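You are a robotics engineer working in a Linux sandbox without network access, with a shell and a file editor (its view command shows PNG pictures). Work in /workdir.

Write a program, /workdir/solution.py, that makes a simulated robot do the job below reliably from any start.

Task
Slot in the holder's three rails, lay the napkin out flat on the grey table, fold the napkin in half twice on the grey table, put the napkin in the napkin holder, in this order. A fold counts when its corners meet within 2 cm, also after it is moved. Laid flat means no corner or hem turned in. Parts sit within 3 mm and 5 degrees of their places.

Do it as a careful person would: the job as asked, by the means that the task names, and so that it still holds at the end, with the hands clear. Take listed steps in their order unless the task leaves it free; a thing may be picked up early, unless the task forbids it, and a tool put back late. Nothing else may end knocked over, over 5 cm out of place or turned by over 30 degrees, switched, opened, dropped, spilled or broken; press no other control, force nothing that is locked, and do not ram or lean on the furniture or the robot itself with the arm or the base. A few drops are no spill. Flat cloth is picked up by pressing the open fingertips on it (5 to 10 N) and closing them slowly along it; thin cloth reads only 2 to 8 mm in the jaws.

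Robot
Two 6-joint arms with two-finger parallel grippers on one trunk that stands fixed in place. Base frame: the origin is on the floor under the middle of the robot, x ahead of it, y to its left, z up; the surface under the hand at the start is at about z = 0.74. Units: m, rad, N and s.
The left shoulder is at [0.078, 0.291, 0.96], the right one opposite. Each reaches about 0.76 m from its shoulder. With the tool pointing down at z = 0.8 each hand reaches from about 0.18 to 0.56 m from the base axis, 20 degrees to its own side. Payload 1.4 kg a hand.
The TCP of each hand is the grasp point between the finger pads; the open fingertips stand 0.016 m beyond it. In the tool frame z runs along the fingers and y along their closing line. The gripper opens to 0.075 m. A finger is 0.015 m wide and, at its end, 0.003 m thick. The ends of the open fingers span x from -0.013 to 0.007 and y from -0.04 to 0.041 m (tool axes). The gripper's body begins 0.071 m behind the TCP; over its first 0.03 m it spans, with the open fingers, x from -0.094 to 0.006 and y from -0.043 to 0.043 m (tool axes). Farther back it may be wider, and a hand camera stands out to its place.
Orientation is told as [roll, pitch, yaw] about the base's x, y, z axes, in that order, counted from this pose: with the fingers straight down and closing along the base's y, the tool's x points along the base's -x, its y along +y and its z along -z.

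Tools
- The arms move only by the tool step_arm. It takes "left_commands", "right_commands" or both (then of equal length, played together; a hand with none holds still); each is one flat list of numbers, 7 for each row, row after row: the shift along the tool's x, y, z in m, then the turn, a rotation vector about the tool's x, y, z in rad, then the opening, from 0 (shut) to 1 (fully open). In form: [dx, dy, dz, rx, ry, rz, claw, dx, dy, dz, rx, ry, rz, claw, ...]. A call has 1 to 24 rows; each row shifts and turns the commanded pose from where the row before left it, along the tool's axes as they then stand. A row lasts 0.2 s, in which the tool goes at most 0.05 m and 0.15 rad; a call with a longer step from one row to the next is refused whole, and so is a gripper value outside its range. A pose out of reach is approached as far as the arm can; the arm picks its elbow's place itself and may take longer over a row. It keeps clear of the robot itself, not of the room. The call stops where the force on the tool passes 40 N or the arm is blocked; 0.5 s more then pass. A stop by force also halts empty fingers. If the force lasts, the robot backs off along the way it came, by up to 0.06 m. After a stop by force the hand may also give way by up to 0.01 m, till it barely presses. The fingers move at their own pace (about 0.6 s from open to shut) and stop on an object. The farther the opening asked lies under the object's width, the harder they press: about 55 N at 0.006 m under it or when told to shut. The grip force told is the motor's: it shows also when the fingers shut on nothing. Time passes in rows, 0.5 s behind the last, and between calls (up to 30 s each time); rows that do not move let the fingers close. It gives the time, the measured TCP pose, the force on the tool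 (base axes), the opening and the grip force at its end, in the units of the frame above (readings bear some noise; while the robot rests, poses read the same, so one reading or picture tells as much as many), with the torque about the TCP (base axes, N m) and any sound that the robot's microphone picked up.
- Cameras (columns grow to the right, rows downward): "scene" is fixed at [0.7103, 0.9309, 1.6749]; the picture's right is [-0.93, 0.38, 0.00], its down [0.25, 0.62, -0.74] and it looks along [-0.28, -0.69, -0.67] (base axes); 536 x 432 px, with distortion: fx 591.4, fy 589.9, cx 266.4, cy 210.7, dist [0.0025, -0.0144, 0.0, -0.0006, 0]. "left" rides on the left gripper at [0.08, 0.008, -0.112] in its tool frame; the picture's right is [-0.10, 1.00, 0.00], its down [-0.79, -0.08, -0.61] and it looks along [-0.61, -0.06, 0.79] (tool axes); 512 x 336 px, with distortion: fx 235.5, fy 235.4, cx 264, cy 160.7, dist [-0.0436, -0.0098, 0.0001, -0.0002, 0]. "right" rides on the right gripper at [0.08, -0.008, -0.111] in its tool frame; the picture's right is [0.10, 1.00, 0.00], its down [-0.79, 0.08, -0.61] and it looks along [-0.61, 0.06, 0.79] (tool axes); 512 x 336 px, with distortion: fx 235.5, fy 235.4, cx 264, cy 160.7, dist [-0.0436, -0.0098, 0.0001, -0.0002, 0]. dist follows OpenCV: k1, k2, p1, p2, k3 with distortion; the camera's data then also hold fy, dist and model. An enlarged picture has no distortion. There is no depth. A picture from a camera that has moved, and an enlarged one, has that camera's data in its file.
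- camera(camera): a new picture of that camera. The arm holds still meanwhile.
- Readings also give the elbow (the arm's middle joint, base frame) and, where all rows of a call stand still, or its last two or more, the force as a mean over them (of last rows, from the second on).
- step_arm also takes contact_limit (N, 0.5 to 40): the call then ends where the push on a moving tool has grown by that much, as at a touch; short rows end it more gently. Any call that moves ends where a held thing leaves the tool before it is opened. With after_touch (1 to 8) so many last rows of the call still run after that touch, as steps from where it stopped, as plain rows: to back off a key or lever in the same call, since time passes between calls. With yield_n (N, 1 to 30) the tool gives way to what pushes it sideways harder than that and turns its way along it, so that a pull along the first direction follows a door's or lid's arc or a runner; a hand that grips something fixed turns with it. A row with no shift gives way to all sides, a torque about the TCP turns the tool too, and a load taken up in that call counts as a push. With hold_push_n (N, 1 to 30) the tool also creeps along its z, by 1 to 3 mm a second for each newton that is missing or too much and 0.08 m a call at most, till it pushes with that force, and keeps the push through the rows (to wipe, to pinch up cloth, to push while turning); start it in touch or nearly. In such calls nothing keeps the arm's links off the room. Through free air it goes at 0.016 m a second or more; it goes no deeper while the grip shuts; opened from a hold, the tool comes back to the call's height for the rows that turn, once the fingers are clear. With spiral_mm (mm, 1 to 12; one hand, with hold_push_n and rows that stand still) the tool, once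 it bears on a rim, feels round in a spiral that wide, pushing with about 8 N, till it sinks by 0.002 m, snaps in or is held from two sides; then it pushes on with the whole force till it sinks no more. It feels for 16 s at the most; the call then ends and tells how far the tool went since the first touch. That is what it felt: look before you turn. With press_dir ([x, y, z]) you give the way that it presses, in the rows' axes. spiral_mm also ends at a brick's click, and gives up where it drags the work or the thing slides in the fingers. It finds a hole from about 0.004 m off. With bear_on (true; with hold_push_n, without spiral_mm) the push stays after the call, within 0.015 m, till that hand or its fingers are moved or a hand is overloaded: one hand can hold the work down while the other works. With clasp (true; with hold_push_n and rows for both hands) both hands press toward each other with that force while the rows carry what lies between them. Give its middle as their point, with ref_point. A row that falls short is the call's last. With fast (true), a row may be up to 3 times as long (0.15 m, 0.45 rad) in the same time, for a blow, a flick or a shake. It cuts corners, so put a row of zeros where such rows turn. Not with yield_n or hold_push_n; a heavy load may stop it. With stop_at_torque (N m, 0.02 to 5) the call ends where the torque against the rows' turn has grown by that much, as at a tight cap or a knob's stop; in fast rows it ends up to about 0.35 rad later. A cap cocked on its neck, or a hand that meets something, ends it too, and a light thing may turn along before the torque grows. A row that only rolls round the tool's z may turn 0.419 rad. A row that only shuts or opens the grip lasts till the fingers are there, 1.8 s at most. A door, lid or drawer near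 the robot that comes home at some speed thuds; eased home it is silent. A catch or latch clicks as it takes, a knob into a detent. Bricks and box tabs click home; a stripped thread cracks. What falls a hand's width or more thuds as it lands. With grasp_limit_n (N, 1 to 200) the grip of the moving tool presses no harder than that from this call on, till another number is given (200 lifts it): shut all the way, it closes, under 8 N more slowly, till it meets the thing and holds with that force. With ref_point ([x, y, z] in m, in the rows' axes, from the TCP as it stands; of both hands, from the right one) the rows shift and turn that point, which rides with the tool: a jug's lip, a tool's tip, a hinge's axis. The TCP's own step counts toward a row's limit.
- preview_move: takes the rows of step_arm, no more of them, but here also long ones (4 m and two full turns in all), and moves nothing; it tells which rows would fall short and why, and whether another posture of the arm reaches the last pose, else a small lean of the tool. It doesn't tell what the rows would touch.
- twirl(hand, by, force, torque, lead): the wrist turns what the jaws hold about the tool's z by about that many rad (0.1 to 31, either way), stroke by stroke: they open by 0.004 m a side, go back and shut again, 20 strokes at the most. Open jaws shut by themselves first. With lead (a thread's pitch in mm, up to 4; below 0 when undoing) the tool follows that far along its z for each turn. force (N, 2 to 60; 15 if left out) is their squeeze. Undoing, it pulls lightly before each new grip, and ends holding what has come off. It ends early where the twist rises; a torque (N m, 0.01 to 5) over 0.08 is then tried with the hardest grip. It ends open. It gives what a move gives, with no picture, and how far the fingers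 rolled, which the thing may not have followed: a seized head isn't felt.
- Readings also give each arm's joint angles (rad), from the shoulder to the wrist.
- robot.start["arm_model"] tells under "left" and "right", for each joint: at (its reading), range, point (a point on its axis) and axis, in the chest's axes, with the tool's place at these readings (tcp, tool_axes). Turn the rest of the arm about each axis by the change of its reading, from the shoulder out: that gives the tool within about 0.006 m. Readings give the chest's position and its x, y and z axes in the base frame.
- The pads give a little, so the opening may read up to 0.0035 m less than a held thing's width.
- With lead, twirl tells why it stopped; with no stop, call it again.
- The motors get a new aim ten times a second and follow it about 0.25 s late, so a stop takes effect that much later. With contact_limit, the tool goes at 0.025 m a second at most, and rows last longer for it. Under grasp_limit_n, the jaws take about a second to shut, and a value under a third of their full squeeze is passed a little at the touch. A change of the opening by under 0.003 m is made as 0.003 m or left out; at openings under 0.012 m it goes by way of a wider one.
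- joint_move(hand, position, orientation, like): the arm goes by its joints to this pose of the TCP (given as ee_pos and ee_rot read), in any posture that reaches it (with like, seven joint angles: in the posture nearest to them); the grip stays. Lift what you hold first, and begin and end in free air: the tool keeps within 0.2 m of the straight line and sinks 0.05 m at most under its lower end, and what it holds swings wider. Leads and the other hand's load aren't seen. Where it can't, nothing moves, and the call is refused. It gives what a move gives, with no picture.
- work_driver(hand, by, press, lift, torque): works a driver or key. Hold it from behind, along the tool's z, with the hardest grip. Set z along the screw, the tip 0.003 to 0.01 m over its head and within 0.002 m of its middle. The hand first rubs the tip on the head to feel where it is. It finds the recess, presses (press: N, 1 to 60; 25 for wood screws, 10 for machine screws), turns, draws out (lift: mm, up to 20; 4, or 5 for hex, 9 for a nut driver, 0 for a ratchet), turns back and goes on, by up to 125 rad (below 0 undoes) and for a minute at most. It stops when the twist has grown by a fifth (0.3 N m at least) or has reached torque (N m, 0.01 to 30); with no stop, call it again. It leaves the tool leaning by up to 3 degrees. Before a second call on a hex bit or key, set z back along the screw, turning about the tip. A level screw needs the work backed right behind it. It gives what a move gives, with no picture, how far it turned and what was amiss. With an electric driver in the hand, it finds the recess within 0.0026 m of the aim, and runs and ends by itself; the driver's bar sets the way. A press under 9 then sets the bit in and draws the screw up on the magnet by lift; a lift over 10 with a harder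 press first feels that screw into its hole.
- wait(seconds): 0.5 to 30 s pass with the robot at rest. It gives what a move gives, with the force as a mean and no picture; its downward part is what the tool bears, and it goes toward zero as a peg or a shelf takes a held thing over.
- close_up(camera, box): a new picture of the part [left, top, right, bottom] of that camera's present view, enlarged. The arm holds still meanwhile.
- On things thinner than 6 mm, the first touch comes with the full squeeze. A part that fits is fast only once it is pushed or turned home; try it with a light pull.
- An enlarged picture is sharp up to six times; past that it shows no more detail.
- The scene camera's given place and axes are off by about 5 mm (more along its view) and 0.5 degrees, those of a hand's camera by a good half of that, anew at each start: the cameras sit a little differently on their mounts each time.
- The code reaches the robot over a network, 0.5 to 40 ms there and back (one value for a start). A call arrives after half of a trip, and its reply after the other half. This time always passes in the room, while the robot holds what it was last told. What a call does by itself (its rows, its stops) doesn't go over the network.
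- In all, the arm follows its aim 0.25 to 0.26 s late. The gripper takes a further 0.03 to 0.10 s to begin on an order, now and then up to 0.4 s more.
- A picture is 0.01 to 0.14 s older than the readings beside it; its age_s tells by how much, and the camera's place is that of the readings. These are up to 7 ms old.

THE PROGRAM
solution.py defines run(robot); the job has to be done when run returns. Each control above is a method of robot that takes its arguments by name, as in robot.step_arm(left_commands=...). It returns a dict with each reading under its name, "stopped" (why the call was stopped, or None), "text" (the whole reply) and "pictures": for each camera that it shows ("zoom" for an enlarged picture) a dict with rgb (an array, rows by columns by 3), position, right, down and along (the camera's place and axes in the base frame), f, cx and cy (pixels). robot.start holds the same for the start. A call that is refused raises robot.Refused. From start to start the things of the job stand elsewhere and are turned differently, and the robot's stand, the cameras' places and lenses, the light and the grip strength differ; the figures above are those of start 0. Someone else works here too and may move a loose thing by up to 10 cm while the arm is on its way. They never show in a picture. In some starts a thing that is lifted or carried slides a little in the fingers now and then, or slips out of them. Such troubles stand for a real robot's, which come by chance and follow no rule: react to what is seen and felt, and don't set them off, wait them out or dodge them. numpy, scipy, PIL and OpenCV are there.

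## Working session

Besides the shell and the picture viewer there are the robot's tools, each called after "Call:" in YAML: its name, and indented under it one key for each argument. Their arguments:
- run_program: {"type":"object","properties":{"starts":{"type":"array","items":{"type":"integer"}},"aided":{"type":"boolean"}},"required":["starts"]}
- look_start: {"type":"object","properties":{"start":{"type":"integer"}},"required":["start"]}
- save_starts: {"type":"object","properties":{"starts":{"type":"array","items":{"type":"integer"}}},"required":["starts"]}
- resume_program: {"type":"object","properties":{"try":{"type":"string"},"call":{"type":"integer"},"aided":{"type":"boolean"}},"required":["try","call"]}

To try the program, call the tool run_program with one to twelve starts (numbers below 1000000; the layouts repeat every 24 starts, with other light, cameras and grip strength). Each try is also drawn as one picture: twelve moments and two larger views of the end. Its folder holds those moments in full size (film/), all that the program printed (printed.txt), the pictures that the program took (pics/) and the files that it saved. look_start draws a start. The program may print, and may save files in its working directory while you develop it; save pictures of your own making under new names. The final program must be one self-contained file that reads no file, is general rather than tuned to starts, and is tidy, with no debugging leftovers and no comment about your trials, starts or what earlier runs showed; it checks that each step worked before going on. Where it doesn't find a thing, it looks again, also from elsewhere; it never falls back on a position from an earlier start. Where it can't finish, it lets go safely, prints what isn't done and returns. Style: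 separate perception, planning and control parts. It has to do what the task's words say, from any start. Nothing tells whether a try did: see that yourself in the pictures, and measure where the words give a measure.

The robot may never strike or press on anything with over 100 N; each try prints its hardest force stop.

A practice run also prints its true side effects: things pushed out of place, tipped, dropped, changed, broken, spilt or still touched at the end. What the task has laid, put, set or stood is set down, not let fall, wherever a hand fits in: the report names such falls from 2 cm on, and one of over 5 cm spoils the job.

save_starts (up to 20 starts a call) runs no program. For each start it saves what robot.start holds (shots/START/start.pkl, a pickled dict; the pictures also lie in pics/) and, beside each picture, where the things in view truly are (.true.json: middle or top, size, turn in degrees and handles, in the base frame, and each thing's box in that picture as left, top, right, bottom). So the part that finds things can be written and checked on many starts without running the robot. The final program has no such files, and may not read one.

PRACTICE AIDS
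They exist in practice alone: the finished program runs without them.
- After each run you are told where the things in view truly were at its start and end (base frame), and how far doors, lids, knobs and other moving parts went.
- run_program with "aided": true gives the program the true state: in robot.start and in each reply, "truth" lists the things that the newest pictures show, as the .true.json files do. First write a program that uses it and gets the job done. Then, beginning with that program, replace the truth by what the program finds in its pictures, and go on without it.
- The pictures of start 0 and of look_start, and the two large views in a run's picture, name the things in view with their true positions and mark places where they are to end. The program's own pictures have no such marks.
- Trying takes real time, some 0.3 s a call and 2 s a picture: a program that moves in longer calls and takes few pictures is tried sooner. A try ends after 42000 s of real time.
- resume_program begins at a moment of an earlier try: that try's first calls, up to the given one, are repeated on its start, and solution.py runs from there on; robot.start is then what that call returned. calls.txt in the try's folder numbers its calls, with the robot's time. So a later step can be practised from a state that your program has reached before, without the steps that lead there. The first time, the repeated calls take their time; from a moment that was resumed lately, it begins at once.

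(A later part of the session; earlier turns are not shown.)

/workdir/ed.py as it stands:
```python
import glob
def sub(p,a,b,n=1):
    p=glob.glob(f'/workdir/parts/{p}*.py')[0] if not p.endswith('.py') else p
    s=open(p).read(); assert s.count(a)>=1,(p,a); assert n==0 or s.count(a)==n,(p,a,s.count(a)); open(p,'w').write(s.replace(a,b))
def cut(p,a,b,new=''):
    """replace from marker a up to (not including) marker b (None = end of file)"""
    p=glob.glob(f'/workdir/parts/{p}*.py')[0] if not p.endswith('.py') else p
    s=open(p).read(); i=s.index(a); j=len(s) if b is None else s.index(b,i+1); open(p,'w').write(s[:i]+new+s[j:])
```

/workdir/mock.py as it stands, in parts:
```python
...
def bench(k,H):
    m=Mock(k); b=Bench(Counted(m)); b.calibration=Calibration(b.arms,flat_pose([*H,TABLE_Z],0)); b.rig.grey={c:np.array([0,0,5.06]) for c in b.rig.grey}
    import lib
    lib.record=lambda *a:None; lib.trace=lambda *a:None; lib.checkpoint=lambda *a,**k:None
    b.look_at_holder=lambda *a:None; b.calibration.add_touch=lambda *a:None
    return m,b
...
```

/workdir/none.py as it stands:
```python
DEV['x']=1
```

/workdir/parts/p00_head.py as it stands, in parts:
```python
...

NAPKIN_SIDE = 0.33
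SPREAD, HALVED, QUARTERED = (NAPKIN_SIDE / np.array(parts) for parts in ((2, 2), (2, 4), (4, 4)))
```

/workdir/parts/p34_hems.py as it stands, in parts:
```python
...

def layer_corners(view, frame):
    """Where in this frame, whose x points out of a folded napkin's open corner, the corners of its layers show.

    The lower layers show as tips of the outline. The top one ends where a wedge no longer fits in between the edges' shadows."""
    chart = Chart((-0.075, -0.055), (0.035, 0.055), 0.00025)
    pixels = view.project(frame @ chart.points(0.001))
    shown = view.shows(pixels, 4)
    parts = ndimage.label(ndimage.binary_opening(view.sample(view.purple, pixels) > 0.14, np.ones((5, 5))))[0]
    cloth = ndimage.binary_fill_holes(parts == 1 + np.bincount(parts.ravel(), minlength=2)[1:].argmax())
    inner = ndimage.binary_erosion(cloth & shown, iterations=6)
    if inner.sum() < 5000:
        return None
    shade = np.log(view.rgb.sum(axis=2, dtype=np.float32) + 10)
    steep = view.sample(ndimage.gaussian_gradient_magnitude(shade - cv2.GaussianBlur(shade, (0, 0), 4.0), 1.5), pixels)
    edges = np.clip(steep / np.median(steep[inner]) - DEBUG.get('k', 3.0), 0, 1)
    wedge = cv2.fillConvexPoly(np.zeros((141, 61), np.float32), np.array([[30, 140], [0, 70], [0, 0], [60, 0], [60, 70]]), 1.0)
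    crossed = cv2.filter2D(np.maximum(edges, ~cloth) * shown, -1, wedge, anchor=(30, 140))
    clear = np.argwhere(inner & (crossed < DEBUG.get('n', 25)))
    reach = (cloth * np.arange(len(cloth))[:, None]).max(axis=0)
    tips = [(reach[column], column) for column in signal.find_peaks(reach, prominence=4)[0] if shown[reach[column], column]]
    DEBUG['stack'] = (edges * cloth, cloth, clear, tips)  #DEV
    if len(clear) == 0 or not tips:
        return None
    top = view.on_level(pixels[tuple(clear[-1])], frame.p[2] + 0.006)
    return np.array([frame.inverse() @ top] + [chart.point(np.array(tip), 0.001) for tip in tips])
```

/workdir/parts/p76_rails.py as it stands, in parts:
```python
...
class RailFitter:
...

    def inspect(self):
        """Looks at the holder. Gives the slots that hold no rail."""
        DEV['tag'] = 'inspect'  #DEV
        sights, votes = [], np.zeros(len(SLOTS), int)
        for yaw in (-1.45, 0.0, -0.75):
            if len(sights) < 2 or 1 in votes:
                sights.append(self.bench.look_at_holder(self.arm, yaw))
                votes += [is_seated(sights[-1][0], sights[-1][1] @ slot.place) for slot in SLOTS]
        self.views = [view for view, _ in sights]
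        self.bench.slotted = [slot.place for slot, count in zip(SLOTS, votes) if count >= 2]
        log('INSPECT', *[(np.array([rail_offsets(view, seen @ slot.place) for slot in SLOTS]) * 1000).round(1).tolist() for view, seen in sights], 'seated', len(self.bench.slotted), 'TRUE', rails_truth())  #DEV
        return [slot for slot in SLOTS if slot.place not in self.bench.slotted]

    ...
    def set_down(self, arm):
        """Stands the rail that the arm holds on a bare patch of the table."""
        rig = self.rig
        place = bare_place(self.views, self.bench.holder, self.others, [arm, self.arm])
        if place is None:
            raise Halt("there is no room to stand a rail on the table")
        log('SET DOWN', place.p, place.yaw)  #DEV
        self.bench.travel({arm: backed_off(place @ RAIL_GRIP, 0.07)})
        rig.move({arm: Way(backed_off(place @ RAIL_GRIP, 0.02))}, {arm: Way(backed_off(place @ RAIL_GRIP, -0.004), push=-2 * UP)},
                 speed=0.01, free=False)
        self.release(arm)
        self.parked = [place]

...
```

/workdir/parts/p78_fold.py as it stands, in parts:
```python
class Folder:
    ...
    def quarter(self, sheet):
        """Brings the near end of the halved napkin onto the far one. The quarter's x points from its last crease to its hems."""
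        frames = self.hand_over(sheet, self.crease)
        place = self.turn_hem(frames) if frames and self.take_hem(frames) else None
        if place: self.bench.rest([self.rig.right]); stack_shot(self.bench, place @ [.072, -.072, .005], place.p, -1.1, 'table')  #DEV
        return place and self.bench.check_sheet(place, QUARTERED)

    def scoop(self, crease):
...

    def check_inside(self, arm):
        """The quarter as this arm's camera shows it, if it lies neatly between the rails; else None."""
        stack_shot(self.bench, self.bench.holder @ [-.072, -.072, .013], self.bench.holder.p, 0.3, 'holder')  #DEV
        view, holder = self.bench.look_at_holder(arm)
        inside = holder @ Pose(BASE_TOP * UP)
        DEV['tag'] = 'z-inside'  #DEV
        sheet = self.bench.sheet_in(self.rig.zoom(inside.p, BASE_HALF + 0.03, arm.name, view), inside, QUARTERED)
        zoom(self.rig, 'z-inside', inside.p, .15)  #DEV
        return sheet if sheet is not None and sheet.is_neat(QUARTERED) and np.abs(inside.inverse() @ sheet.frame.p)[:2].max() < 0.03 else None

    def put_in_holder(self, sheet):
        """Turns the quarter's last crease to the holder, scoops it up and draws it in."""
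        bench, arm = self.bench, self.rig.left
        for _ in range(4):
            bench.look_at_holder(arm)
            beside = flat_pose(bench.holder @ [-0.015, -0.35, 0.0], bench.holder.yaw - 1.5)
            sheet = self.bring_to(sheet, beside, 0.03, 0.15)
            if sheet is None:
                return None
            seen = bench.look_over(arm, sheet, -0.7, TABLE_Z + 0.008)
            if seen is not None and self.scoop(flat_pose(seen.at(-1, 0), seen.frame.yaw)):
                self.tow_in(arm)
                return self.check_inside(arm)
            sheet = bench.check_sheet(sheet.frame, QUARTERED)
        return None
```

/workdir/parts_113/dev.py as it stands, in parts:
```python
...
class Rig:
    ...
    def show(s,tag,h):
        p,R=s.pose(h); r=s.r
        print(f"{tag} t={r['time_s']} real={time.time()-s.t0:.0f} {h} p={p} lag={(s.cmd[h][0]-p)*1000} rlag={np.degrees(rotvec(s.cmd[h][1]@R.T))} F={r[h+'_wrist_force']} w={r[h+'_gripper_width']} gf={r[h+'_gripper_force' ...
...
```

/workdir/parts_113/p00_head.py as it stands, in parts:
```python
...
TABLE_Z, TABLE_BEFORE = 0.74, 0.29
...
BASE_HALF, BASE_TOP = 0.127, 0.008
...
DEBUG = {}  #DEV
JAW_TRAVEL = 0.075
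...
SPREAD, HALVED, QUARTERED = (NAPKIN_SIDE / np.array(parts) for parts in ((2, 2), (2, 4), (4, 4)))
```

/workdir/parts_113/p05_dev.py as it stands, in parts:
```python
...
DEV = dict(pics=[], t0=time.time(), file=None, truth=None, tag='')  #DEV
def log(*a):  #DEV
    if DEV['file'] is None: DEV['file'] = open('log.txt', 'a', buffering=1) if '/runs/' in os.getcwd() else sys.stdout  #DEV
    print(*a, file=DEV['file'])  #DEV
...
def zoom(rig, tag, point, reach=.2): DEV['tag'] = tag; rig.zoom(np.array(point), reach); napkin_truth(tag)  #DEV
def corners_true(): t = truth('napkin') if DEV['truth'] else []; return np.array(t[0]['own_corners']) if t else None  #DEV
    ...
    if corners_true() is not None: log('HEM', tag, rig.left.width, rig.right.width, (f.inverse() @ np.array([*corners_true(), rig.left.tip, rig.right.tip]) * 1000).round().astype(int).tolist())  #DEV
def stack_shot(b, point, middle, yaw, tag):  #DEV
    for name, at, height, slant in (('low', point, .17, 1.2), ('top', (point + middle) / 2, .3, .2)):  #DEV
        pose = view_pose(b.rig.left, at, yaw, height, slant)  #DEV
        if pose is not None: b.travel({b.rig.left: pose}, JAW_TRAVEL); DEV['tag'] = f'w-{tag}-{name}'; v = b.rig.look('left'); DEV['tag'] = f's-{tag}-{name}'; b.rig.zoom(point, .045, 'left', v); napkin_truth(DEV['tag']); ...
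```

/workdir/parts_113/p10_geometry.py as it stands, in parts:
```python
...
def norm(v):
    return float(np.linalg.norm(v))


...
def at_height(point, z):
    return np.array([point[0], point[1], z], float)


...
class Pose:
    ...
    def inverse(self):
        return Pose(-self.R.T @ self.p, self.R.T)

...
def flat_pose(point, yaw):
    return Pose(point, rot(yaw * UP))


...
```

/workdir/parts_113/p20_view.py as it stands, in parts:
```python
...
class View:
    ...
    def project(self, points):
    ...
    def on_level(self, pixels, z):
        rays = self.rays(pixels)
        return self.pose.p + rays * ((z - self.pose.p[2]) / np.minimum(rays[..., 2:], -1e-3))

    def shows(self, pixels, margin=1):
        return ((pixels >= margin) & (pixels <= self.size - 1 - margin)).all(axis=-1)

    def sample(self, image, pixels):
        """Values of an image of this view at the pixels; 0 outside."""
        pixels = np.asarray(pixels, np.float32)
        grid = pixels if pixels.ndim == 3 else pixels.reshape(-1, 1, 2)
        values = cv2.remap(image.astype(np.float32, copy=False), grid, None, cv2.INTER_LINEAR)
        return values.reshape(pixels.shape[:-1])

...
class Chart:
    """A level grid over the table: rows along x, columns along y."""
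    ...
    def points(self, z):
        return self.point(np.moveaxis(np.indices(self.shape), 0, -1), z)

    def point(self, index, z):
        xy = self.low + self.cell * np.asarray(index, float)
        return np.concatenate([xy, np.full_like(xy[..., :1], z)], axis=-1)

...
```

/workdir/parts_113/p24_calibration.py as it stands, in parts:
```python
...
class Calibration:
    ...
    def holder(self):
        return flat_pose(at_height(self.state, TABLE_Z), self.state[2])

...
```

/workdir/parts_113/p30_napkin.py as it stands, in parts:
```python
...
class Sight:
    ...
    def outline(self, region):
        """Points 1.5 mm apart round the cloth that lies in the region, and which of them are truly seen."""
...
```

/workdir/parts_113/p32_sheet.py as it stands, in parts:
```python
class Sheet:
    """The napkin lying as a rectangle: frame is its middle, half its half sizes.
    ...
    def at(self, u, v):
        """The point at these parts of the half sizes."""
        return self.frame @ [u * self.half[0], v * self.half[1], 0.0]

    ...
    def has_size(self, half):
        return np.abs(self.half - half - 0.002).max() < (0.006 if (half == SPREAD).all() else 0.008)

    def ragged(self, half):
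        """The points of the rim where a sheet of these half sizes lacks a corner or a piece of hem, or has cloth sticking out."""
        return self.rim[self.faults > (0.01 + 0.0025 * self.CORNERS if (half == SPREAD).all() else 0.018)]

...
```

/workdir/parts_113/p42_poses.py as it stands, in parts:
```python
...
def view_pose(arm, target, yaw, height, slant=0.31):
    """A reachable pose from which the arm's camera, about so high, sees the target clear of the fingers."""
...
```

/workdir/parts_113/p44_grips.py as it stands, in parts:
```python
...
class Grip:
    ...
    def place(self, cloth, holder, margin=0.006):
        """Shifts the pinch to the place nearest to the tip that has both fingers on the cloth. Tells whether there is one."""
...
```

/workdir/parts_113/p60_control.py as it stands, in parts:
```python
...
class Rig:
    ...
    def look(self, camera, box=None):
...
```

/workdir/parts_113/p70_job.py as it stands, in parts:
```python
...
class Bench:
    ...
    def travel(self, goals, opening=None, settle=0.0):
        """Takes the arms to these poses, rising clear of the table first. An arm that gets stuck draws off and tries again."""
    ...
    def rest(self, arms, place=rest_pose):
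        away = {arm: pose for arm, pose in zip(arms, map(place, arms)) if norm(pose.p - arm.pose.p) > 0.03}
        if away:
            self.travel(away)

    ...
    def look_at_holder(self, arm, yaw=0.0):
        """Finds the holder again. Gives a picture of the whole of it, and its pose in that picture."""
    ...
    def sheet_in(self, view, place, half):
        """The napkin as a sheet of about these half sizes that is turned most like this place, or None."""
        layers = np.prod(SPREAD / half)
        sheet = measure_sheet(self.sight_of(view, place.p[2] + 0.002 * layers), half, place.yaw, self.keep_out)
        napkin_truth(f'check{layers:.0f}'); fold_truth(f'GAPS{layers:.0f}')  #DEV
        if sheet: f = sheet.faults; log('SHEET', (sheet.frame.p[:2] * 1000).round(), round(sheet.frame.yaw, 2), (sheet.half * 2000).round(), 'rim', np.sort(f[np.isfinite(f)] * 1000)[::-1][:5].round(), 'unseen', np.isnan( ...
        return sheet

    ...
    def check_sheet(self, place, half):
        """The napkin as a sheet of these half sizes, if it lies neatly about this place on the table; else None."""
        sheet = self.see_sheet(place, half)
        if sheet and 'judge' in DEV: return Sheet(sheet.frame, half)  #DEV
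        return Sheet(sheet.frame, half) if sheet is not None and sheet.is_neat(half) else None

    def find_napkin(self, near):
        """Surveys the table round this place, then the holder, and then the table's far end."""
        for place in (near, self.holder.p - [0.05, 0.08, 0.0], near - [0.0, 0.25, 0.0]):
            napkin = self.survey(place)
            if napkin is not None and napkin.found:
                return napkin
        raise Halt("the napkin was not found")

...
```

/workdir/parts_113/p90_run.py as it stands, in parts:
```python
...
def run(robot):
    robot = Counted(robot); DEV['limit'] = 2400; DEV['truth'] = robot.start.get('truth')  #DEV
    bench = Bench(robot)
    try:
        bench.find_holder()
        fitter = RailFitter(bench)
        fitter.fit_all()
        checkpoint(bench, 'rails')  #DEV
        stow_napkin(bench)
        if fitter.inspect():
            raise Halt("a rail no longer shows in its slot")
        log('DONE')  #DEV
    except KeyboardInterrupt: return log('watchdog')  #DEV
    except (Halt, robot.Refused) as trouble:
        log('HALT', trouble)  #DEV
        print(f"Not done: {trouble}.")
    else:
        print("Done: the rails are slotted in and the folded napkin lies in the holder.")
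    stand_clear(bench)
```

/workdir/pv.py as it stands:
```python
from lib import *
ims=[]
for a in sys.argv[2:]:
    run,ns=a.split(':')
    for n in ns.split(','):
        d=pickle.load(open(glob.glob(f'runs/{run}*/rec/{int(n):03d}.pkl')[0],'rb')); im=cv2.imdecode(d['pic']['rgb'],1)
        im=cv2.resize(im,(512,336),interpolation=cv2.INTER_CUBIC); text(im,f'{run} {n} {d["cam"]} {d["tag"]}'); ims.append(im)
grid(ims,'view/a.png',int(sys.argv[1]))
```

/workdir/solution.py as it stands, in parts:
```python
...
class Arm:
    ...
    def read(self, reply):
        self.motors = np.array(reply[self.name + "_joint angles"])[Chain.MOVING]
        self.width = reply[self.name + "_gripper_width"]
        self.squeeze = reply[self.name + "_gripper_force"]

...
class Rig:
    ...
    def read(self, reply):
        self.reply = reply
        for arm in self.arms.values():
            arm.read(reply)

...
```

```bash
cd /workdir && python - <<'E'
from ed import *
cut('p34',"def layer_corners",None,'''def layer_corners(view, frame):
    """Where in this frame, whose x points out of a folded napkin's corner, the corners of its layers show. None if they don't.

    The top layer's comes first: it ends where a wedge no longer fits between the edges' shadows. The others are tips of the outline."""
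    chart = Chart((-0.075, -0.055), (0.035, 0.055), 0.00025)
    pixels = view.project(frame @ chart.points(0.001))
    shown = view.shows(pixels, 4)
    parts = ndimage.label(ndimage.binary_opening(view.sample(view.purple, pixels) > 0.14, np.ones((5, 5))))[0]
    cloth = ndimage.binary_fill_holes(parts == 1 + np.bincount(parts.ravel(), minlength=2)[1:].argmax())
    inner = ndimage.binary_erosion(cloth & shown, iterations=6)
    if inner.sum() < 5000:
        return None
    shade = np.log(view.rgb.sum(axis=2, dtype=np.float32) + 10)
    steep = view.sample(ndimage.gaussian_gradient_magnitude(shade - cv2.GaussianBlur(shade, (0, 0), 4.0), 1.5), pixels)
    edges = np.clip(steep / np.median(steep[inner]) - 3.0, 0, 1)
    wedge = cv2.fillConvexPoly(np.zeros((141, 61), np.float32), np.array([[30, 140], [0, 70], [0, 0], [60, 0], [60, 70]]), 1.0)
    clear = np.argwhere(inner & (cv2.filter2D(np.maximum(edges, ~cloth) * shown, -1, wedge, anchor=(30, 140)) < 25))
    reach = (cloth * np.arange(len(cloth))[:, None]).max(axis=0)
    tips = [(reach[column], column) for column in signal.find_peaks(reach, prominence=4)[0] if shown[reach[column], column]]
    DEBUG['stack'] = (edges * cloth, cloth, clear, tips)  #DEV
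    if len(clear) == 0 or not tips:
        return None
    top = view.on_level(pixels[tuple(clear[-1])], frame.p[2] + 0.006)
    return np.vstack([frame.inverse() @ top, chart.point(tips, 0.001)])


def corner_gap(view, frame):
    """How far apart the layers' corners lie at this frame; inf if they don't show.

    Seen aslant, the hems' mirror images make tips of their own, so those well behind the top corner are left out."""
    corners, eye = layer_corners(view, frame), frame.inverse() @ view.pose.p
    if corners is None:
        return np.inf
    if norm(eye[:2]) > 0.5 * eye[2]:
        corners = corners[corners[:, 0] > corners[0, 0] - 0.008]
    return np.linalg.norm(corners[:, None] - corners, axis=-1).max()
''')
sub('p32',"(0.006 if (half == SPREAD).all() else 0.008)","(0.006 if (half == SPREAD).all() else 0.012)")
sub('p70',"    def find_napkin(self, near):",'''    def check_quarter(self, place, yaw):
        """The quarter about this place, if it lies neatly and its corners meet; else None.

        The left hand looks toward yaw at the open corner, from above and from low down, where the layers' edges cast shadows."""
        arm, sheet = self.rig.left, Sheet(place, QUARTERED)
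        for target, height, slant in ((0.6, 0.3, 0.3), (0.87, 0.17, 1.2)):
            pose = view_pose(arm, sheet.at(target, -target), yaw, height, slant)
            if pose is None:
                return None
            self.travel({arm: pose}, JAW_TRAVEL)
            DEV['tag'] = tag = 'w-' + ('holder' if place.p[2] > TABLE_Z + .004 else 'table') + ('-top' if slant < 1 else '-low')  #DEV
            view = self.rig.look(arm.name)
            if sheet.faults is None:
                sheet = self.sheet_in(view, place, QUARTERED)
                if sheet is None or not sheet.has_size(QUARTERED) or len(sheet.ragged(QUARTERED)):
                    return None
                DEV['tag'] = 'c' + tag[1:]; f = flat_pose(at_height(sheet.at(1, 1), place.p[2]), sheet.frame.yaw + np.pi / 4); log('  crease ends', round(1000 * min(1, corner_gap(self.rig.zoom(f @ [-0.014, 0, 0], 0.05, arm.name, view), f))))  #DEV
            corner = flat_pose(at_height(sheet.at(1, -1), place.p[2]), sheet.frame.yaw - np.pi / 4)
            DEV['tag'] = 's' + tag[1:]  #DEV
            gap = corner_gap(self.rig.zoom(corner @ [-0.014, 0.0, 0.0], 0.05, arm.name, view), corner)
            c = corners_true(); log('GAP', tag[2:], round(1000 * min(gap, 1)), 'true', c is not None and round(1000 * np.linalg.norm(c[:, None] - c, axis=-1).max()))  #DEV
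            if gap > CORNERS_MEET:
                return None
        return Sheet(sheet.frame, QUARTERED)

    def find_napkin(self, near):''')
sub('p00',"NAPKIN_SIDE = 0.33\n","NAPKIN_SIDE, CORNERS_MEET = 0.33, 0.018\n")
sub('p78',"""        if place: self.bench.rest([self.rig.right]); stack_shot(self.bench, place @ [.072, -.072, .005], place.p, -1.1, 'table')  #DEV
        return place and self.bench.check_sheet(place, QUARTERED)
""","""        if place is None:
            return None
        self.bench.rest([self.rig.right])
        return self.bench.check_quarter(place, -1.0)
""")
cut('p78',"    def check_inside","    def put_in_holder",'''    def check_inside(self, arm):
        """The quarter, if it lies neatly between the rails; else None."""
        self.bench.look_at_holder(arm)
        inside = self.bench.holder @ flat_pose([0.0, 0.0, BASE_TOP], -np.pi / 2)
        sheet = self.bench.check_quarter(inside, 0.3)
        zoom(self.rig, 'z-inside', inside.p, .15)  #DEV
        return sheet if sheet is not None and np.abs(inside.inverse() @ sheet.frame.p)[:2].max() < 0.035 else None

''')
cut('p05',"def stack_shot",None)
E
grep -v "^    t=\|cal chi\|RESYNC\|HEM\|pressed\|ROUTE" runs/112_start162/log.txt | cut -c1-330 | tail -9; grep -h "^INSPECT" runs/11[12]*/log.txt | wc -l; for d in runs/11[12]*; do grep -q "^DONE" $d/log.txt && grep "^INSPECT" $d/log.txt | tail -1 | sed 's/TRUE.*//'; done
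```

```text
NAPKIN z-inside open 0.26 top 0.761 [[451, 110, 750], [450, 116, 752], [450, 113, 749], [452, 111, 749]] sides [2. 6. 4. 3.]
  pic 176 left inspect
  holder left score 0.31 agree 72 3
  pic 177 left inspect
  holder left score 0.30 agree 104 2
  pic 178 left inspect
  holder left score 0.29 agree 118 1
INSPECT [[-3.6, -3.2], [-0.5, -0.4], [6.4, nan]] [[11.0, 11.6], [-0.1, 0.8], [-5.8, -4.8]] [[-2.1, -1.3], [-0.7, -0.5], [0.3, 0.3]] seated 2 TRUE [[0, -114, 20, 0], [-1, 115, 20, 0], [115, 1, 20, 0]]
HALT a rail no longer shows in its slot
132
INSPECT [[-0.7, -0.3], [-0.6, -0.5], [0.1, nan]] [[-1.3, -2.5], [0.5, -0.0], [0.5, -0.5]] [[-2.2, -2.7], [-0.6, -1.2], [1.7, 0.8]] seated 3 
INSPECT [[-1.4, -1.2], [-0.2, -0.2], [0.6, 1.0]] [[1.4, 1.3], [-1.0, -0.4], [-2.2, -1.6]] seated 3 
INSPECT [[-1.1, -0.9], [-0.4, 0.2], [0.1, 0.9]] [[-0.0, -0.3], [-0.9, -0.7], [-1.2, -1.2]] seated 3 
INSPECT [[-1.0, -0.6], [-0.3, 0.1], [-0.7, -0.6]] [[-0.1, -0.5], [-0.6, -0.5], [-1.4, -1.3]] seated 3 
INSPECT [[-1.1, -0.8], [-0.4, 1.6], [1.3, 3.1]] [[-2.0, -2.7], [1.1, 0.5], [0.7, -0.0]] seated 3 
INSPECT [[-1.3, -1.3], [-0.5, 0.1], [0.6, 0.8]] [[0.9, 0.5], [-0.9, -0.4], [-1.6, -1.1]] seated 3 
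INSPECT [[0.0, 0.0], [-0.5, -0.1], [-2.0, -1.6]] [[0.6, 0.3], [-0.8, -0.6], [-1.1, -0.9]] seated 3 
INSPECT [[-1.0, -0.9], [0.2, 0.2], [1.1, 2.0]] [[1.8, 1.4], [-0.7, -0.8], [-1.2, -1.0]] seated 3 
INSPECT [[-0.3, -0.3], [-0.0, 0.7], [-1.1, -1.3]] [[0.6, 0.2], [-0.2, 0.2], [-1.0, -1.0]] seated 3 
INSPECT [[-1.1, -1.0], [-0.9, -0.8], [0.6, -0.3]] [[0.3, 0.6], [-2.1, -1.5], [-1.8, -1.8]] seated 3 
```

```bash
cd /workdir && cat parts/p74* && cat st.py && python st.py '112_start166'
```

```text
class Spreader:
    """Lays the napkin out flat: takes two corners, lets it hang from them and draws it down on the table.

    The pinched hem lands turned in. It is slid over the table's edge, where it falls open, and drawn back."""

    HANG, FREE = 0.32, NAPKIN_SIDE - Grip.CREST - 0.031
    ACROSS = direction(np.pi / 2)
    ROUNDS = 60

    def __init__(self, bench):
        self.bench, self.rig, self.hands = bench, bench.rig, ClothHands(bench)
        self.shun, self.slides, self.combs, self.turns = [], 0, 0, 0

    def lay_flat(self, folded=False, anew=False):
        """Gives the napkin as a sheet, once it lies flat. folded tells that it lies in layers; anew, it is taken up in any case."""
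        bench, best, stale = self.bench, 0.0, 0
        self.shun, self.combs, self.turns = [], 2, 0
        for number in range(self.ROUNDS):
            sheet = None if anew and number == 0 else bench.see_sheet(Pose(self.middle), SPREAD)
            if sheet is not None and sheet.is_neat(SPREAD):
                checkpoint(bench, f'flat_{DEV["calls"]}'); log('FLAT')  #DEV
                return Sheet(sheet.frame, SPREAD)
            DEV['tag'] = f'survey{number}'  #DEV
            napkin = bench.find_napkin(self.middle)
            checkpoint(bench, f'round_{DEV["calls"]}')  #DEV
            share = napkin.area / NAPKIN_SIDE ** 2
            log(f'AREA {share:.2f}')  #DEV
            if self.take_out(napkin, number) or self.comb(napkin) or share > 0.85 and self.turn(sheet):
                continue
            best, stale = (share, 0) if share > best + 0.04 else (best, stale + 1)
            afresh = stale > (5 if best < 0.75 else 7)
            self.try_once(napkin, Grip.NARROW if share < 0.62 and (stale + folded) % 2 else Grip.WIDE, afresh)
            best, stale = best * (not afresh), stale - (self.slides > 0)
        raise Halt("the napkin is not laid out flat")

    def take_out(self, napkin, number):
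        """Tows a napkin that lies in the holder out onto the table. Tells whether it lay there."""
        bench, arm, holder = self.bench, self.rig.left, self.bench.holder
        if np.abs(holder.inverse() @ napkin.centre)[:2].max() > BASE_HALF - 0.02:
            return False
        spot = np.clip(holder.inverse() @ napkin.spots(direction(-2.36 + 1.2 * np.sin(2 * number)))[0], -0.065, 0.065)
        raised = pinch_pose(arm, holder @ at_height(spot, POST_TOP), heading(outward(arm, holder.p)), 0.8, holder)[0]
        log('TAKEOUT', spot, raised is not None)  #DEV
        if raised is None:
            return False
        pose = raised.shifted((BASE_TOP - POST_TOP) * UP)
        bench.rest([self.rig.right])
        bench.travel({arm: hovering(pose)}, Grip.NARROW)
        if not self.hands.pinch({arm: pose}, Grip.NARROW + 0.01 * (number % 2)):
            self.rig.go(arm, arm.goal.shifted(0.14 * UP), speed=0.02, free=False)
            self.tow(arm)
        return True

    def comb(self, napkin):
        """Opens the hem of a napkin that was just laid, or draws in what then still hangs over the edge. Tells whether it did."""
        comb, strokes = Comb(self.bench.arms, napkin, self.bench.holder), None
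        if comb.spread and self.combs == 0:
            strokes = comb.push_and_pull(self.middle)
        elif comb.spread and self.combs == 1 and comb.nears.min() < comb.edge + 0.005:
            strokes = [comb.pull(self.middle)]
        self.combs += 1
        if not strokes or not all(strokes):
            return False
        self.hands.press_along(*strokes)
        return True

    def turn(self, sheet):
        """Gives a spread sheet a quarter turn that brings a flap toward the table's edge, to be opened there. Tells whether it did.

        A flap that has been over the edge is folded upward: then the far hem is to be taken, which turns the sheet over."""
        if sheet is None:
            return False
        flaps = sheet.frame.inverse() @ sheet.ragged(SPREAD)
        far = flaps[flaps[:, 0] > -0.1]
        if abs(self.turns) == 3 or len(far) == 0 and sheet.has_size(SPREAD):
            self.shun += [(sheet.at(-1, side), 4.0) for side in (-1, 1)]
            log('FLIP')  #DEV
            return False
        way = np.sign(self.turns) or (-1 if far[:, 1].sum() < 0 else 1)
        frames = [sheet.frame, flat_pose(self.middle - 0.04 * self.ACROSS, way * np.pi / 4), flat_pose(self.middle, way * 1.65)]
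        strokes = plan_turn(self.bench.arms, frames, self.bench.holder)
        log('TURN', way, bool(strokes))  #DEV
        if strokes:
            self.hands.press_along(*strokes)
            self.turns, self.combs = self.turns + way, 0
        return bool(strokes)

    @property
    def near(self):
        """How far ahead the near hem is to lie, for the left hand to reach the far one."""
        x, y, _ = self.bench.holder.p
        return max(np.interp(y, (0.15, 0.2), (0.22, 0.245)), x - TABLE_BEFORE + 0.008)

    @property
    def middle(self):
        return self.place(self.near + NAPKIN_SIDE / 2, 0.0)

    def place(self, x, height, width=NAPKIN_SIDE):
        """The middle of a hem that lies across the table, beside the holder."""
        return np.array([x, min(self.bench.holder.p[1] - BASE_HALF - 0.04, 0.04) - max(width, NAPKIN_SIDE) / 2, TABLE_Z + height])

    def aim(self, grips):
        """Hovers over the grips and finds their tips again from close by. Tells whether the cloth is still there."""
        self.bench.travel({grip.arm: hovering(grip.pose) for grip in grips}, JAW_TRAVEL)
        DEV['tag'] = 'hover'  #DEV
        for grip in grips:
            sight = Sight(self.rig.look(grip.arm.name))
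            region = np.linalg.norm(TABLE_CHART.points(TABLE_Z) - grip.point, axis=-1) < 0.06
            near = [corner for corner in sight.corners(region)
                    if norm(corner.point - grip.corner.point) < 0.04 and corner.inward @ grip.corner.inward > 0.6]
            corner = min(near, key=lambda c: c.flaw + 50 * norm(c.point - grip.corner.point), default=None)
            if corner is not None and corner.flaw < 3.5:
                log('  re-aim', grip.arm.name, ((corner.point - grip.corner.point) * 1000).round(), f'{grip.corner.flaw:.1f} -> {corner.flaw:.1f}')  #DEV
                corner.flaw = min(corner.flaw, grip.corner.flaw)
                grip.corner = corner
            if not grip.place(sight.cloth | ~sight.known & region, self.bench.holder):
                return False
        return True

    def take(self, grips):
        """Pinches the cloth at the grips. Gives those that hold it."""
        empty = grips
        for tilt in (0.0, 0.02, -0.02):
            if not empty or not self.aim(empty):
                break
            arms = self.hands.pinch({grip.arm: tilted(grip.pose, tilt) for grip in empty}, grips[0].opening,
                                    [grip.arm for grip in empty if grip.corner.flaw < 1.8])
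            empty = [grip for grip in empty if grip.arm in arms]
        return [grip for grip in grips if grip not in empty]

    def tow(self, arm):
        """Lets the napkin hang from one hand and lays it down across the table."""
        first, last = self.place(0.42, self.HANG) + 0.1 * self.ACROSS, self.place(0.42, 0.015) - 0.2 * self.ACROSS
        if arm is self.rig.left:
            first[1], last[1] = max(last[1], -0.22), first[1] + 0.03
        yaw = np.clip(tool_yaw(arm.goal), *np.sort([-1.6 * arm.side, 0.6 * arm.side]))
        self.rig.go(arm, arm.goal.shifted(max(0.0, TABLE_Z + 0.1 - arm.tip[2]) * UP))
        self.bench.rest([self.rig.other(arm)])
        self.bench.travel({arm: carry_pose(first, yaw)})
        self.rig.go(arm, carry_pose(last, yaw), speed=0.03)
        self.hands.let_go([arm], 0.04)

    def hang(self, grips, top):
        """Lifts both grips till the hem hangs across at top, and draws it taut. Gives the hands' yaws and span."""
        rig, hands = self.rig, self.hands
        begin = {grip.arm: tool_yaw(grip.pose) for grip in grips}
        yaws = {grip.arm: begin[grip.arm] + wrap(-grip.arm.side * np.pi / 2 - heading(grip.hem)) for grip in grips}
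        line, middle = rig.left.tip - rig.right.tip, at_height((rig.left.tip + rig.right.tip) / 2, TABLE_Z + 0.12)
        span = min(norm(line) - 0.005, 0.33)
        rig.move({arm: Way(arm.goal.shifted(0.08 * UP)) for arm in yaws},
                 *[hands.abreast({arm: begin[arm] + part * (yaws[arm] - begin[arm]) for arm in yaws}, middle + part * (top - middle),
                                 direction(heading(line) + part * wrap(np.pi / 2 - heading(line))), span + part * max(0.0, 0.18 - span))
                   for part in (0.25, 0.5, 0.75, 1.0)], speed=0.03)
        span = hands.stretch(yaws, top, self.ACROSS, max(span, 0.18), 0.4)
        zoom(rig, 'z-hang', top - 0.15 * UP, 0.2); log(f'HANG span {span:.3f} yaws {np.round(list(yaws.values()), 2)}')  #DEV
        return yaws, span

    def draw_down(self, yaws, span, stations):
        """Takes both hands through stations of x, height and tilt. Tells whether they still hold the napkin."""
        if len(self.hands.holding()) == 2:
            self.rig.move(*[self.hands.abreast(yaws, self.place(x, height, span + 0.025), self.ACROSS, span, tilt)
                            for x, height, tilt in stations], speed=0.025, free=False)
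        return len(self.hands.holding()) == 2

    def lay(self, grips):
        """Draws the hanging napkin down on the table, toward the robot. Tells whether both hands kept it."""
        last = max(self.bench.holder.p[0] - TABLE_BEFORE + 0.035, NEAREST_X)
        first, tilt = last + 0.365, 0.8
        yaws, span = self.hang(grips, self.place(first - 0.08, self.HANG))
        touched = (last + self.FREE - 0.03, self.FREE - 0.015, 0.7 * tilt)
        stations = [(first, self.FREE + 0.04, tilt), (first, self.FREE + 0.02, tilt), *np.linspace(touched, (last, 0.012, -0.5), 5)]
        if not self.draw_down(yaws, span, stations):
            return False
        self.hands.let_go(list(yaws))
        return True

    def try_once(self, napkin, opening, afresh):
        """Takes the napkin up and lays it down again; afresh, by one corner alone. Slides it nearer first where that pays."""
        bench, holder = self.bench, self.bench.holder
        hems = [] if afresh else likely_hems(napkin, self.shun)
        cost, grips = choose_grips(napkin, hems, bench.arms, holder, opening)
        log('  hems', [(round(c, 1), a.point[:2].round(2).tolist(), b.point[:2].round(2).tolist()) for c, a, b in hems[:3]], round(cost, 1))  #DEV
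        if hems and cost > hems[0][0] + 1.2 and self.slides < 2:
            motion = bring_within_reach(napkin, *hems[0][1:], holder)
            if self.hands.slide(napkin.spots(unit(motion @ napkin.centre - napkin.centre)), motion):
                self.shun, self.slides = [(motion @ place, cost) for place, cost in self.shun], self.slides + 1
                return
        grips, self.slides = grips or choose_tow(napkin, bench.arms, holder, opening, self.shun), 0
        if not grips:
            raise Halt("the napkin lies out of reach")
        log('GRIPS', [(g.corner.point[:2].round(3).tolist(), round(g.corner.flaw, 1), round(float(g.cost), 2)) for g in grips], f"toward{'f' * bool(len(grips) == 2 and np.cross(grips[1].point - grips[0].point, napkin.centre - grips[0].point)[2] < 0)}{'n' * (opening < .05)}{'*' * (len(grips) == 2 and hold_hem(grips))}:{corner_ids(grips)}")  #DEV
        bench.rest([self.rig.other(grips[0].arm)] if len(grips) == 1 else [])
        held = self.take(grips)
        if len(held) < len(grips) and (not held or napkin.area > 0.4 * NAPKIN_SIDE ** 2):
            log('TAKE failed')  #DEV
            for grip in held:
                self.hands.unpinch([grip.arm], opening)
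            self.shun += [(grip.corner.point, 1.5) for grip in grips if grip not in held]
            return
        self.shun, self.combs, self.turns = [], 0, 0
        if len(held) < 2 or not self.lay(held):
            for arm in self.hands.holding():
                log('TOW')  #DEV
                self.tow(arm)
import sys,glob,re
for d in sorted(glob.glob('runs/'+sys.argv[1])):
    out=[]; real=''
    for l in open(d+'/log.txt'):
        if l.startswith('    t='): real=l.split()[1][5:]
        elif l.startswith('NAPKIN check'): out.append(' >'+re.search(r'open (\S+)',l)[1][1:]+' |')
        elif l.startswith('NAPKIN z-let'): out.append(' let'+re.search(r'open (\S+)',l)[1][1:])
        elif l.startswith('GRIPS'): out.append(' '+l.split()[-1].replace('away','A').replace('toward','T'))
        elif l.startswith(('TOW','SHORT','TAKE','FIX','SLIDE','COMB','FLAT')): out.append(' '+l.split()[0])
        elif l.startswith(('FOLD1','FOLD2','PUT','DONE','HALT','FOLD no','ERROR','watchdog')): out.append(' '+re.sub(r'\.? +',' ',l.strip())[:50])
        elif 'TEXT' in l and 'left the tool' not in l:
            w=' !'+('body' if 'body' in l else 'other' if 'other arm' in l else 'blocked' if 'blocked' in l else 'force' if 'force' in l else 'sound' if 'sound' in l or 'thud' in l else 'joint')
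            if out[-1:]!=[w]: out.append(w)
    print(d.split('start')[-1]+':',''.join(out),f'[{real}]')
166:  >.31 | Tf*:32 >.53 | Tf*:02 >.36 | Tfn*:3c >.28 | SLIDE >.29 | SLIDE >.29 | T:0 TOW >.22 | SLIDE >.23 | SLIDE >.23 | Tn:ac >.33 | SLIDE >.39 | Tf:3c >.26 | SLIDE >.29 | Tfn:0c >.35 | T:a TOW >.33 | T:2- >.37 | Tn:c- >.29 | SLIDE >.32 | T:-a >.26 | Tfn:3a >.68 | COMB >.96 | >.93 | COMB >.96 | Tf*:32 >.72 | COMB >.96 | >.94 | COMB >.97 | >.85 | COMB watchdog [2391]
```

```bash
cd /workdir && python - <<'E'
from ed import *
sub('p76','''    def inspect(self):
        """Looks at the holder. Gives the slots that hold no rail."""''','''    def inspect(self, needed=2):
        """Looks at the holder. Gives the slots in which fewer pictures than needed show a rail."""''')
sub('p76',"if len(sights) < 2 or 1 in votes:","if len(sights) < 2 or needed - 1 in votes:")
sub('p76',"if count >= 2]","if count >= needed]")
sub('p90',"if fitter.inspect():","if fitter.inspect(needed=1):")
E
grep -v "^    t=\|cal chi\|RESYNC\|HEM\|pressed\|ROUTE\|GAPS\|slips\|re-aim\|CHECKP" runs/112_start166/log.txt | cut -c1-190 | grep -v "pic .* \(left\|right\)" | tail -52; sed -n '/^class Comb/,$p' parts/p44*
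```

```text
  stretch 0.294 reached 0.282 0.0022 0.0024
  stretch 0.309 reached 0.285 0.0022 0.0024
  pic 157 scene z-hang
NAPKIN z-hang open 0.09 top 1.086 [[534, 81, 819], [521, -232, 791], [535, -286, 1045], [550, 15, 1044]] sides [235. 315. 260. 301.]
HANG span 0.281 yaws [-1.43  1.55]
  pic 158 scene z-check
NAPKIN check1 open 0.72 top 0.785 [[404, 73, 785], [498, -197, 741], [270, -283, 747], [251, 27, 742]] sides [165. 289. 244. 311.]
SHEET [331. -80.] 0.3 [276. 327.] rim [60. 60. 54. 45. 40.] unseen 4 place [ 410. -130.] 0.0
AREA 0.75
PULL -0.02 0.15
COMB [234. 224.] [450. 478.] edge 0.217 way 0.108 0.048 True True
  pic 161 scene z-comb
NAPKIN z-comb open 0.66 top 0.752 [[342, 116, 749], [435, -193, 741], [194, -296, 675], [192, 8, 584]] sides [248. 323. 270. 317.]
  pic 162 scene z-comb
NAPKIN z-comb open 0.96 top 0.757 [[548, 66, 757], [587, -244, 741], [263, -296, 741], [234, 28, 741]] sides [317. 313. 328. 325.]
  pic 163 scene z-check
NAPKIN check1 open 0.96 top 0.757 [[550, 66, 757], [588, -244, 741], [264, -295, 741], [235, 29, 741]] sides [318. 313. 328. 325.]
SHEET [ 420. -111.] 0.1 [328. 329.] rim [17. 14. 13. 10. 10.] unseen 0 place [ 410. -130.] 0.0
AREA 0.97
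TURN -1 True
  pic 167 scene z-comb
NAPKIN z-comb open 0.93 top 0.757 [[622, -124, 755], [432, -384, 741], [171, -211, 732], [375, 49, 741]] sides [302. 322. 313. 331.]
  pic 168 scene z-comb
NAPKIN z-comb open 0.94 top 0.754 [[590, -246, 753], [277, -308, 741], [200, 3, 741], [514, 62, 741]] sides [317. 319. 320. 319.]
  pic 169 scene z-check
NAPKIN check1 open 0.94 top 0.755 [[589, -246, 755], [275, -307, 741], [201, 4, 741], [516, 62, 741]] sides [317. 320. 320. 320.]
SHEET [ 405. -123.] 0.19 [331. 320.] rim [17. 13. 11.  8.  8.] unseen 0 place [ 410. -130.] 0.0
AREA 0.96
PULL -0.02 0.14
COMB [234. 260.] [546. 572.] edge 0.217 way 0.128 0.128 True True
  pic 173 scene z-comb
NAPKIN z-comb open 0.76 top 0.753 [[467, -248, 753], [194, -306, 698], [199, 1, 628], [393, 66, 741]] sides [323. 284. 315. 234.]
  pic 174 scene z-comb
NAPKIN z-comb open 0.97 top 0.757 [[586, -250, 757], [269, -272, 741], [252, 56, 741], [578, 61, 741]] sides [312. 318. 328. 326.]
  pic 175 scene z-check
NAPKIN check1 open 0.97 top 0.756 [[592, -257, 756], [269, -272, 741], [252, 57, 741], [579, 61, 741]] sides [319. 324. 329. 327.]
SHEET [ 433. -104.] 0.02 [331. 330.] rim [16. 10.  9.  6.  4.] unseen 0 place [ 410. -130.] 0.0
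AREA 0.99
TURN -1 True
  pic 179 scene z-comb
NAPKIN z-comb open 0.9 top 0.759 [[434, -389, 752], [204, -217, 741], [372, 68, 741], [613, -118, 741]] sides [325. 287. 331. 304.]
  pic 180 scene z-comb
NAPKIN z-comb open 0.85 top 0.772 [[317, -327, 755], [217, -34, 741], [485, 78, 741], [584, -230, 741]] sides [284. 310. 290. 324.]
  pic 181 scene z-check
NAPKIN check1 open 0.85 top 0.771 [[315, -327, 755], [218, -34, 741], [487, 78, 741], [583, -231, 741]] sides [285. 309. 291. 324.]
SHEET [ 411. -119.] 0.26 [307. 312.] rim [29. 16. 13. 11. 11.] unseen 1 place [ 410. -130.] 0.0
AREA 0.87
PULL -0.02 0.06
COMB [304. 278.] [544. 556.] edge 0.217 way 0.202 0.142 True True
  pic 186 scene z-comb
NAPKIN z-comb open 0.67 top 0.752 [[168, -309, 664], [192, -9, 603], [363, 78, 741], [428, -242, 741]] sides [279. 307. 236. 327.]
watchdog
class Comb:
    """Strokes of both hands that push a spread napkin's near hem over the table's edge, and pull it back by the far one.

    ends has, for each hand, the near and the far end of the cloth in its lane."""

    INSET = 0.045

    def __init__(self, arms, napkin, holder):
        self.holder, self.edge = holder, holder.p[0] - TABLE_BEFORE
        x, y, _ = napkin.points.T
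        self.ends = {}
        for arm in arms:
            lane = napkin.centre[1] + np.clip(np.ptp(y[np.abs(x - napkin.centre[0]) < 0.004]) / 2 - 0.065, 0.075, 0.095) * arm.side
            tracks = [x[np.abs(y - lane - finger) < 0.004] for finger in (-0.03, 0.03)]
            if min(map(len, tracks)) > 0:
                ends = max(map(min, tracks)), min(map(max, tracks))
                self.ends[arm] = np.array([[end, lane, TABLE_Z] for end in ends])
        self.nears, self.fars = np.array([ends[:, 0] for ends in self.ends.values()]).reshape(-1, 2).T
        self.spread = len(self.ends) == 2 and (self.fars - self.nears).min() > 0.19

    def both(self, spots, motion):
        strokes = {arm: stroke(arm, spot, motion, -arm.side * np.array([0.0, 0.3, 0.6]), self.holder) for arm, spot in spots.items()}
        return strokes if all(strokes.values()) else None

    def push_and_pull(self, middle):
        """Both strokes, or None if the arms can't make them. The first comes back till most of the cloth lies on the table."""
        tuck = NAPKIN_SIDE - (self.fars - self.nears).min()
        way = min(self.nears.max() + np.clip(tuck + 0.035, 0.085, 0.125), self.fars.min() - 0.125) - self.edge
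        pushed = min(way, self.fars.min() - self.edge - 0.185)
        spots = {arm: np.array([max(self.edge + 0.018, 0.2) + way, *ends[0, 1:]]) for arm, ends in self.ends.items()}
        out, back = (self.both(spots, Pose([-length, 0.0, 0.0])) for length in (way, pushed))
        pull = self.pull(middle, pushed, (way - pushed) / 3)
        log('COMB', (self.nears * 1000).round(), (self.fars * 1000).round(), f'edge {self.edge:.3f} way {way:.3f} {pushed:.3f}', bool(out), bool(pull))  #DEV
        return [{arm: out[arm] + back[arm][-1:] for arm in out}, pull] if out and back and pull else None

    def pull(self, middle, pushed=0.0, deeper=0.0):
        """The stroke that squares the far hem, and draws the napkin as near to this middle as the arms can. Or None."""
        inset = self.INSET + deeper
        spots = {arm: ends[1] - [pushed + inset, 0.0, 0.0] for arm, ends in self.ends.items()}
        left, right = spots.values()
        line = flat_pose((left + right) / 2, np.clip(heading(left - right) - np.pi / 2, -0.2, 0.2))
        for short in (-0.02, 0.0, 0.02, 0.04):
            strokes = self.both(spots, Pose(middle + [NAPKIN_SIDE / 2 - inset - short, 0.0, 0.0]) @ line.inverse())
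            if strokes:
                log('PULL', short, round(line.yaw, 2))  #DEV
                return strokes
        return None


def choose_tow(napkin, arms, holder, opening, shun):
    """A grip for one hand, on the likeliest corner that it reaches, in a list that is empty if there is none."""
    for corner in sorted(grip_choices(napkin), key=lambda corner: tip_cost(corner, shun)):
        for arm in sorted(arms, key=lambda arm: norm((corner.point - arm.chain.base)[:2])):
            grip = Grip(arm, corner, outward(arm, corner.point), opening)
            if grip.plan(napkin.mask, holder):
                return [grip]
    return []
```

```bash
cd /workdir && python pv.py 3 112_start166:163,164,165,175,176,177
```

```text
(no output)
```

View /workdir/view/a.png

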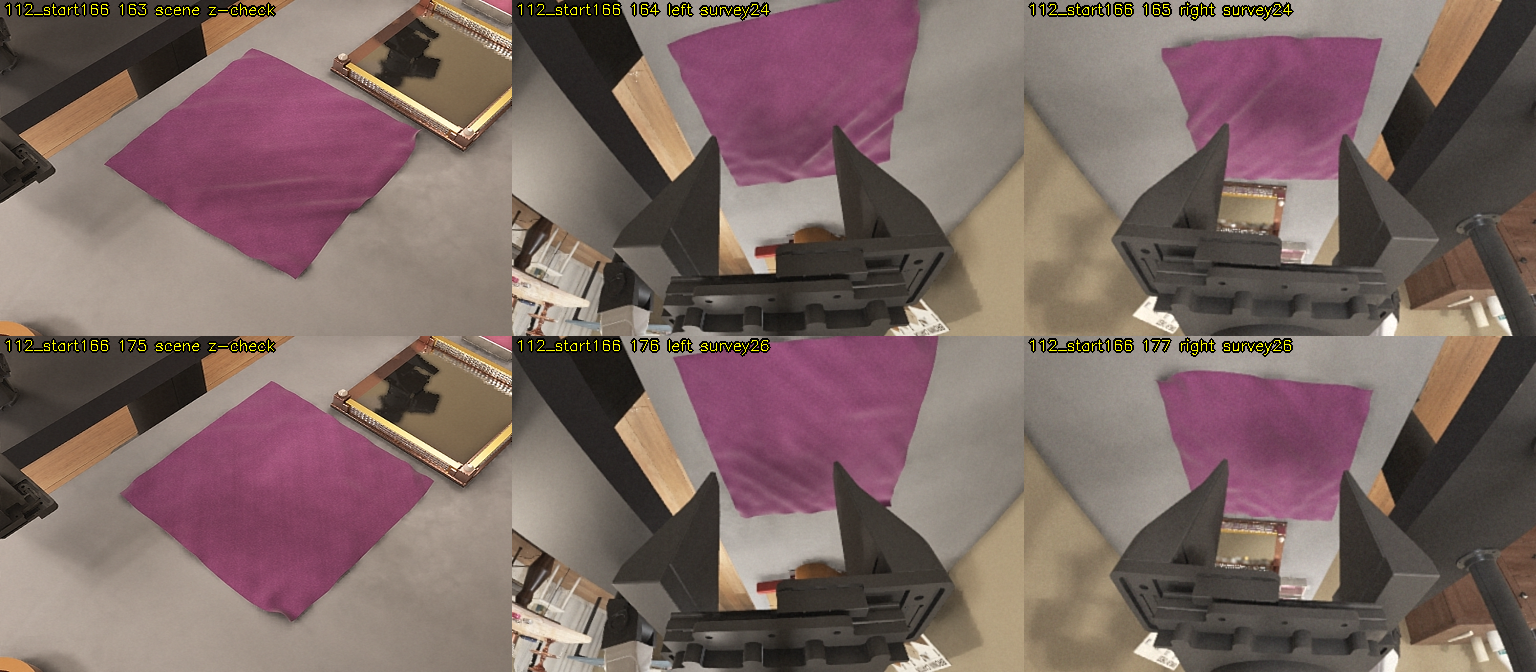

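```bash
cd /workdir && sed -i "s/DEV\['limit'\] = 2400/DEV['limit'] = 3300/" parts/p90_run.py && python build.py final && python -c "
import ast,sys
s=open('solution.py').read(); t=ast.parse(s)
import builtins
defs={n.name for n in ast.walk(t) if isinstance(n,(ast.FunctionDef,ast.ClassDef))}|{n.id for n in ast.walk(t) if isinstance(n,ast.Name) and isinstance(n.ctx,ast.Store)}|{a.arg for a in ast.walk(t) if isinstance(a,ast.arg)}|{(a.asname or a.name) for a in ast.walk(t) if isinstance(a,ast.alias)}|set(dir(builtins))|{'trouble'}
print({n.id for n in ast.walk(t) if isinstance(n,ast.Name)}-defs)
import re
print([n.name for n in ast.walk(t) if isinstance(n,(ast.FunctionDef,ast.ClassDef)) and len(re.findall(r'\b'+n.name+r'\b',s))<2])
" && cat build.py && python build.py none.py && python - <<'E'
from ed import *
sub('st.py',"elif l.startswith(('FOLD1'","elif l.startswith('GAP '): out.append(' '+l.split()[1][0]+l.split()[2]+'/'+l.split()[-1])\n        elif l.startswith('FOLD {'): out.append(' pinch'+'L'*('left' in l)+'R'*('right' in l))\n        elif l.startswith(('FOLD1'")
E
```

```text
2824 lines
set()
['__matmul__', 'glitter']
import sys,glob,re
src=''.join(open(f).read() for f in sorted(glob.glob('/workdir/parts/p[0-9]*.py')))
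if len(sys.argv)>1 and sys.argv[1]!='final':
    for a in sys.argv[1:]: src+='\n'+open(a).read()
else:
    src=''.join(l for l in src.splitlines(True) if not l.rstrip().endswith('#DEV'))
open('/workdir/solution.py','w').write(src); compile(src,'solution.py','exec'); print(len(src.splitlines()),'lines')
2994 lines
```

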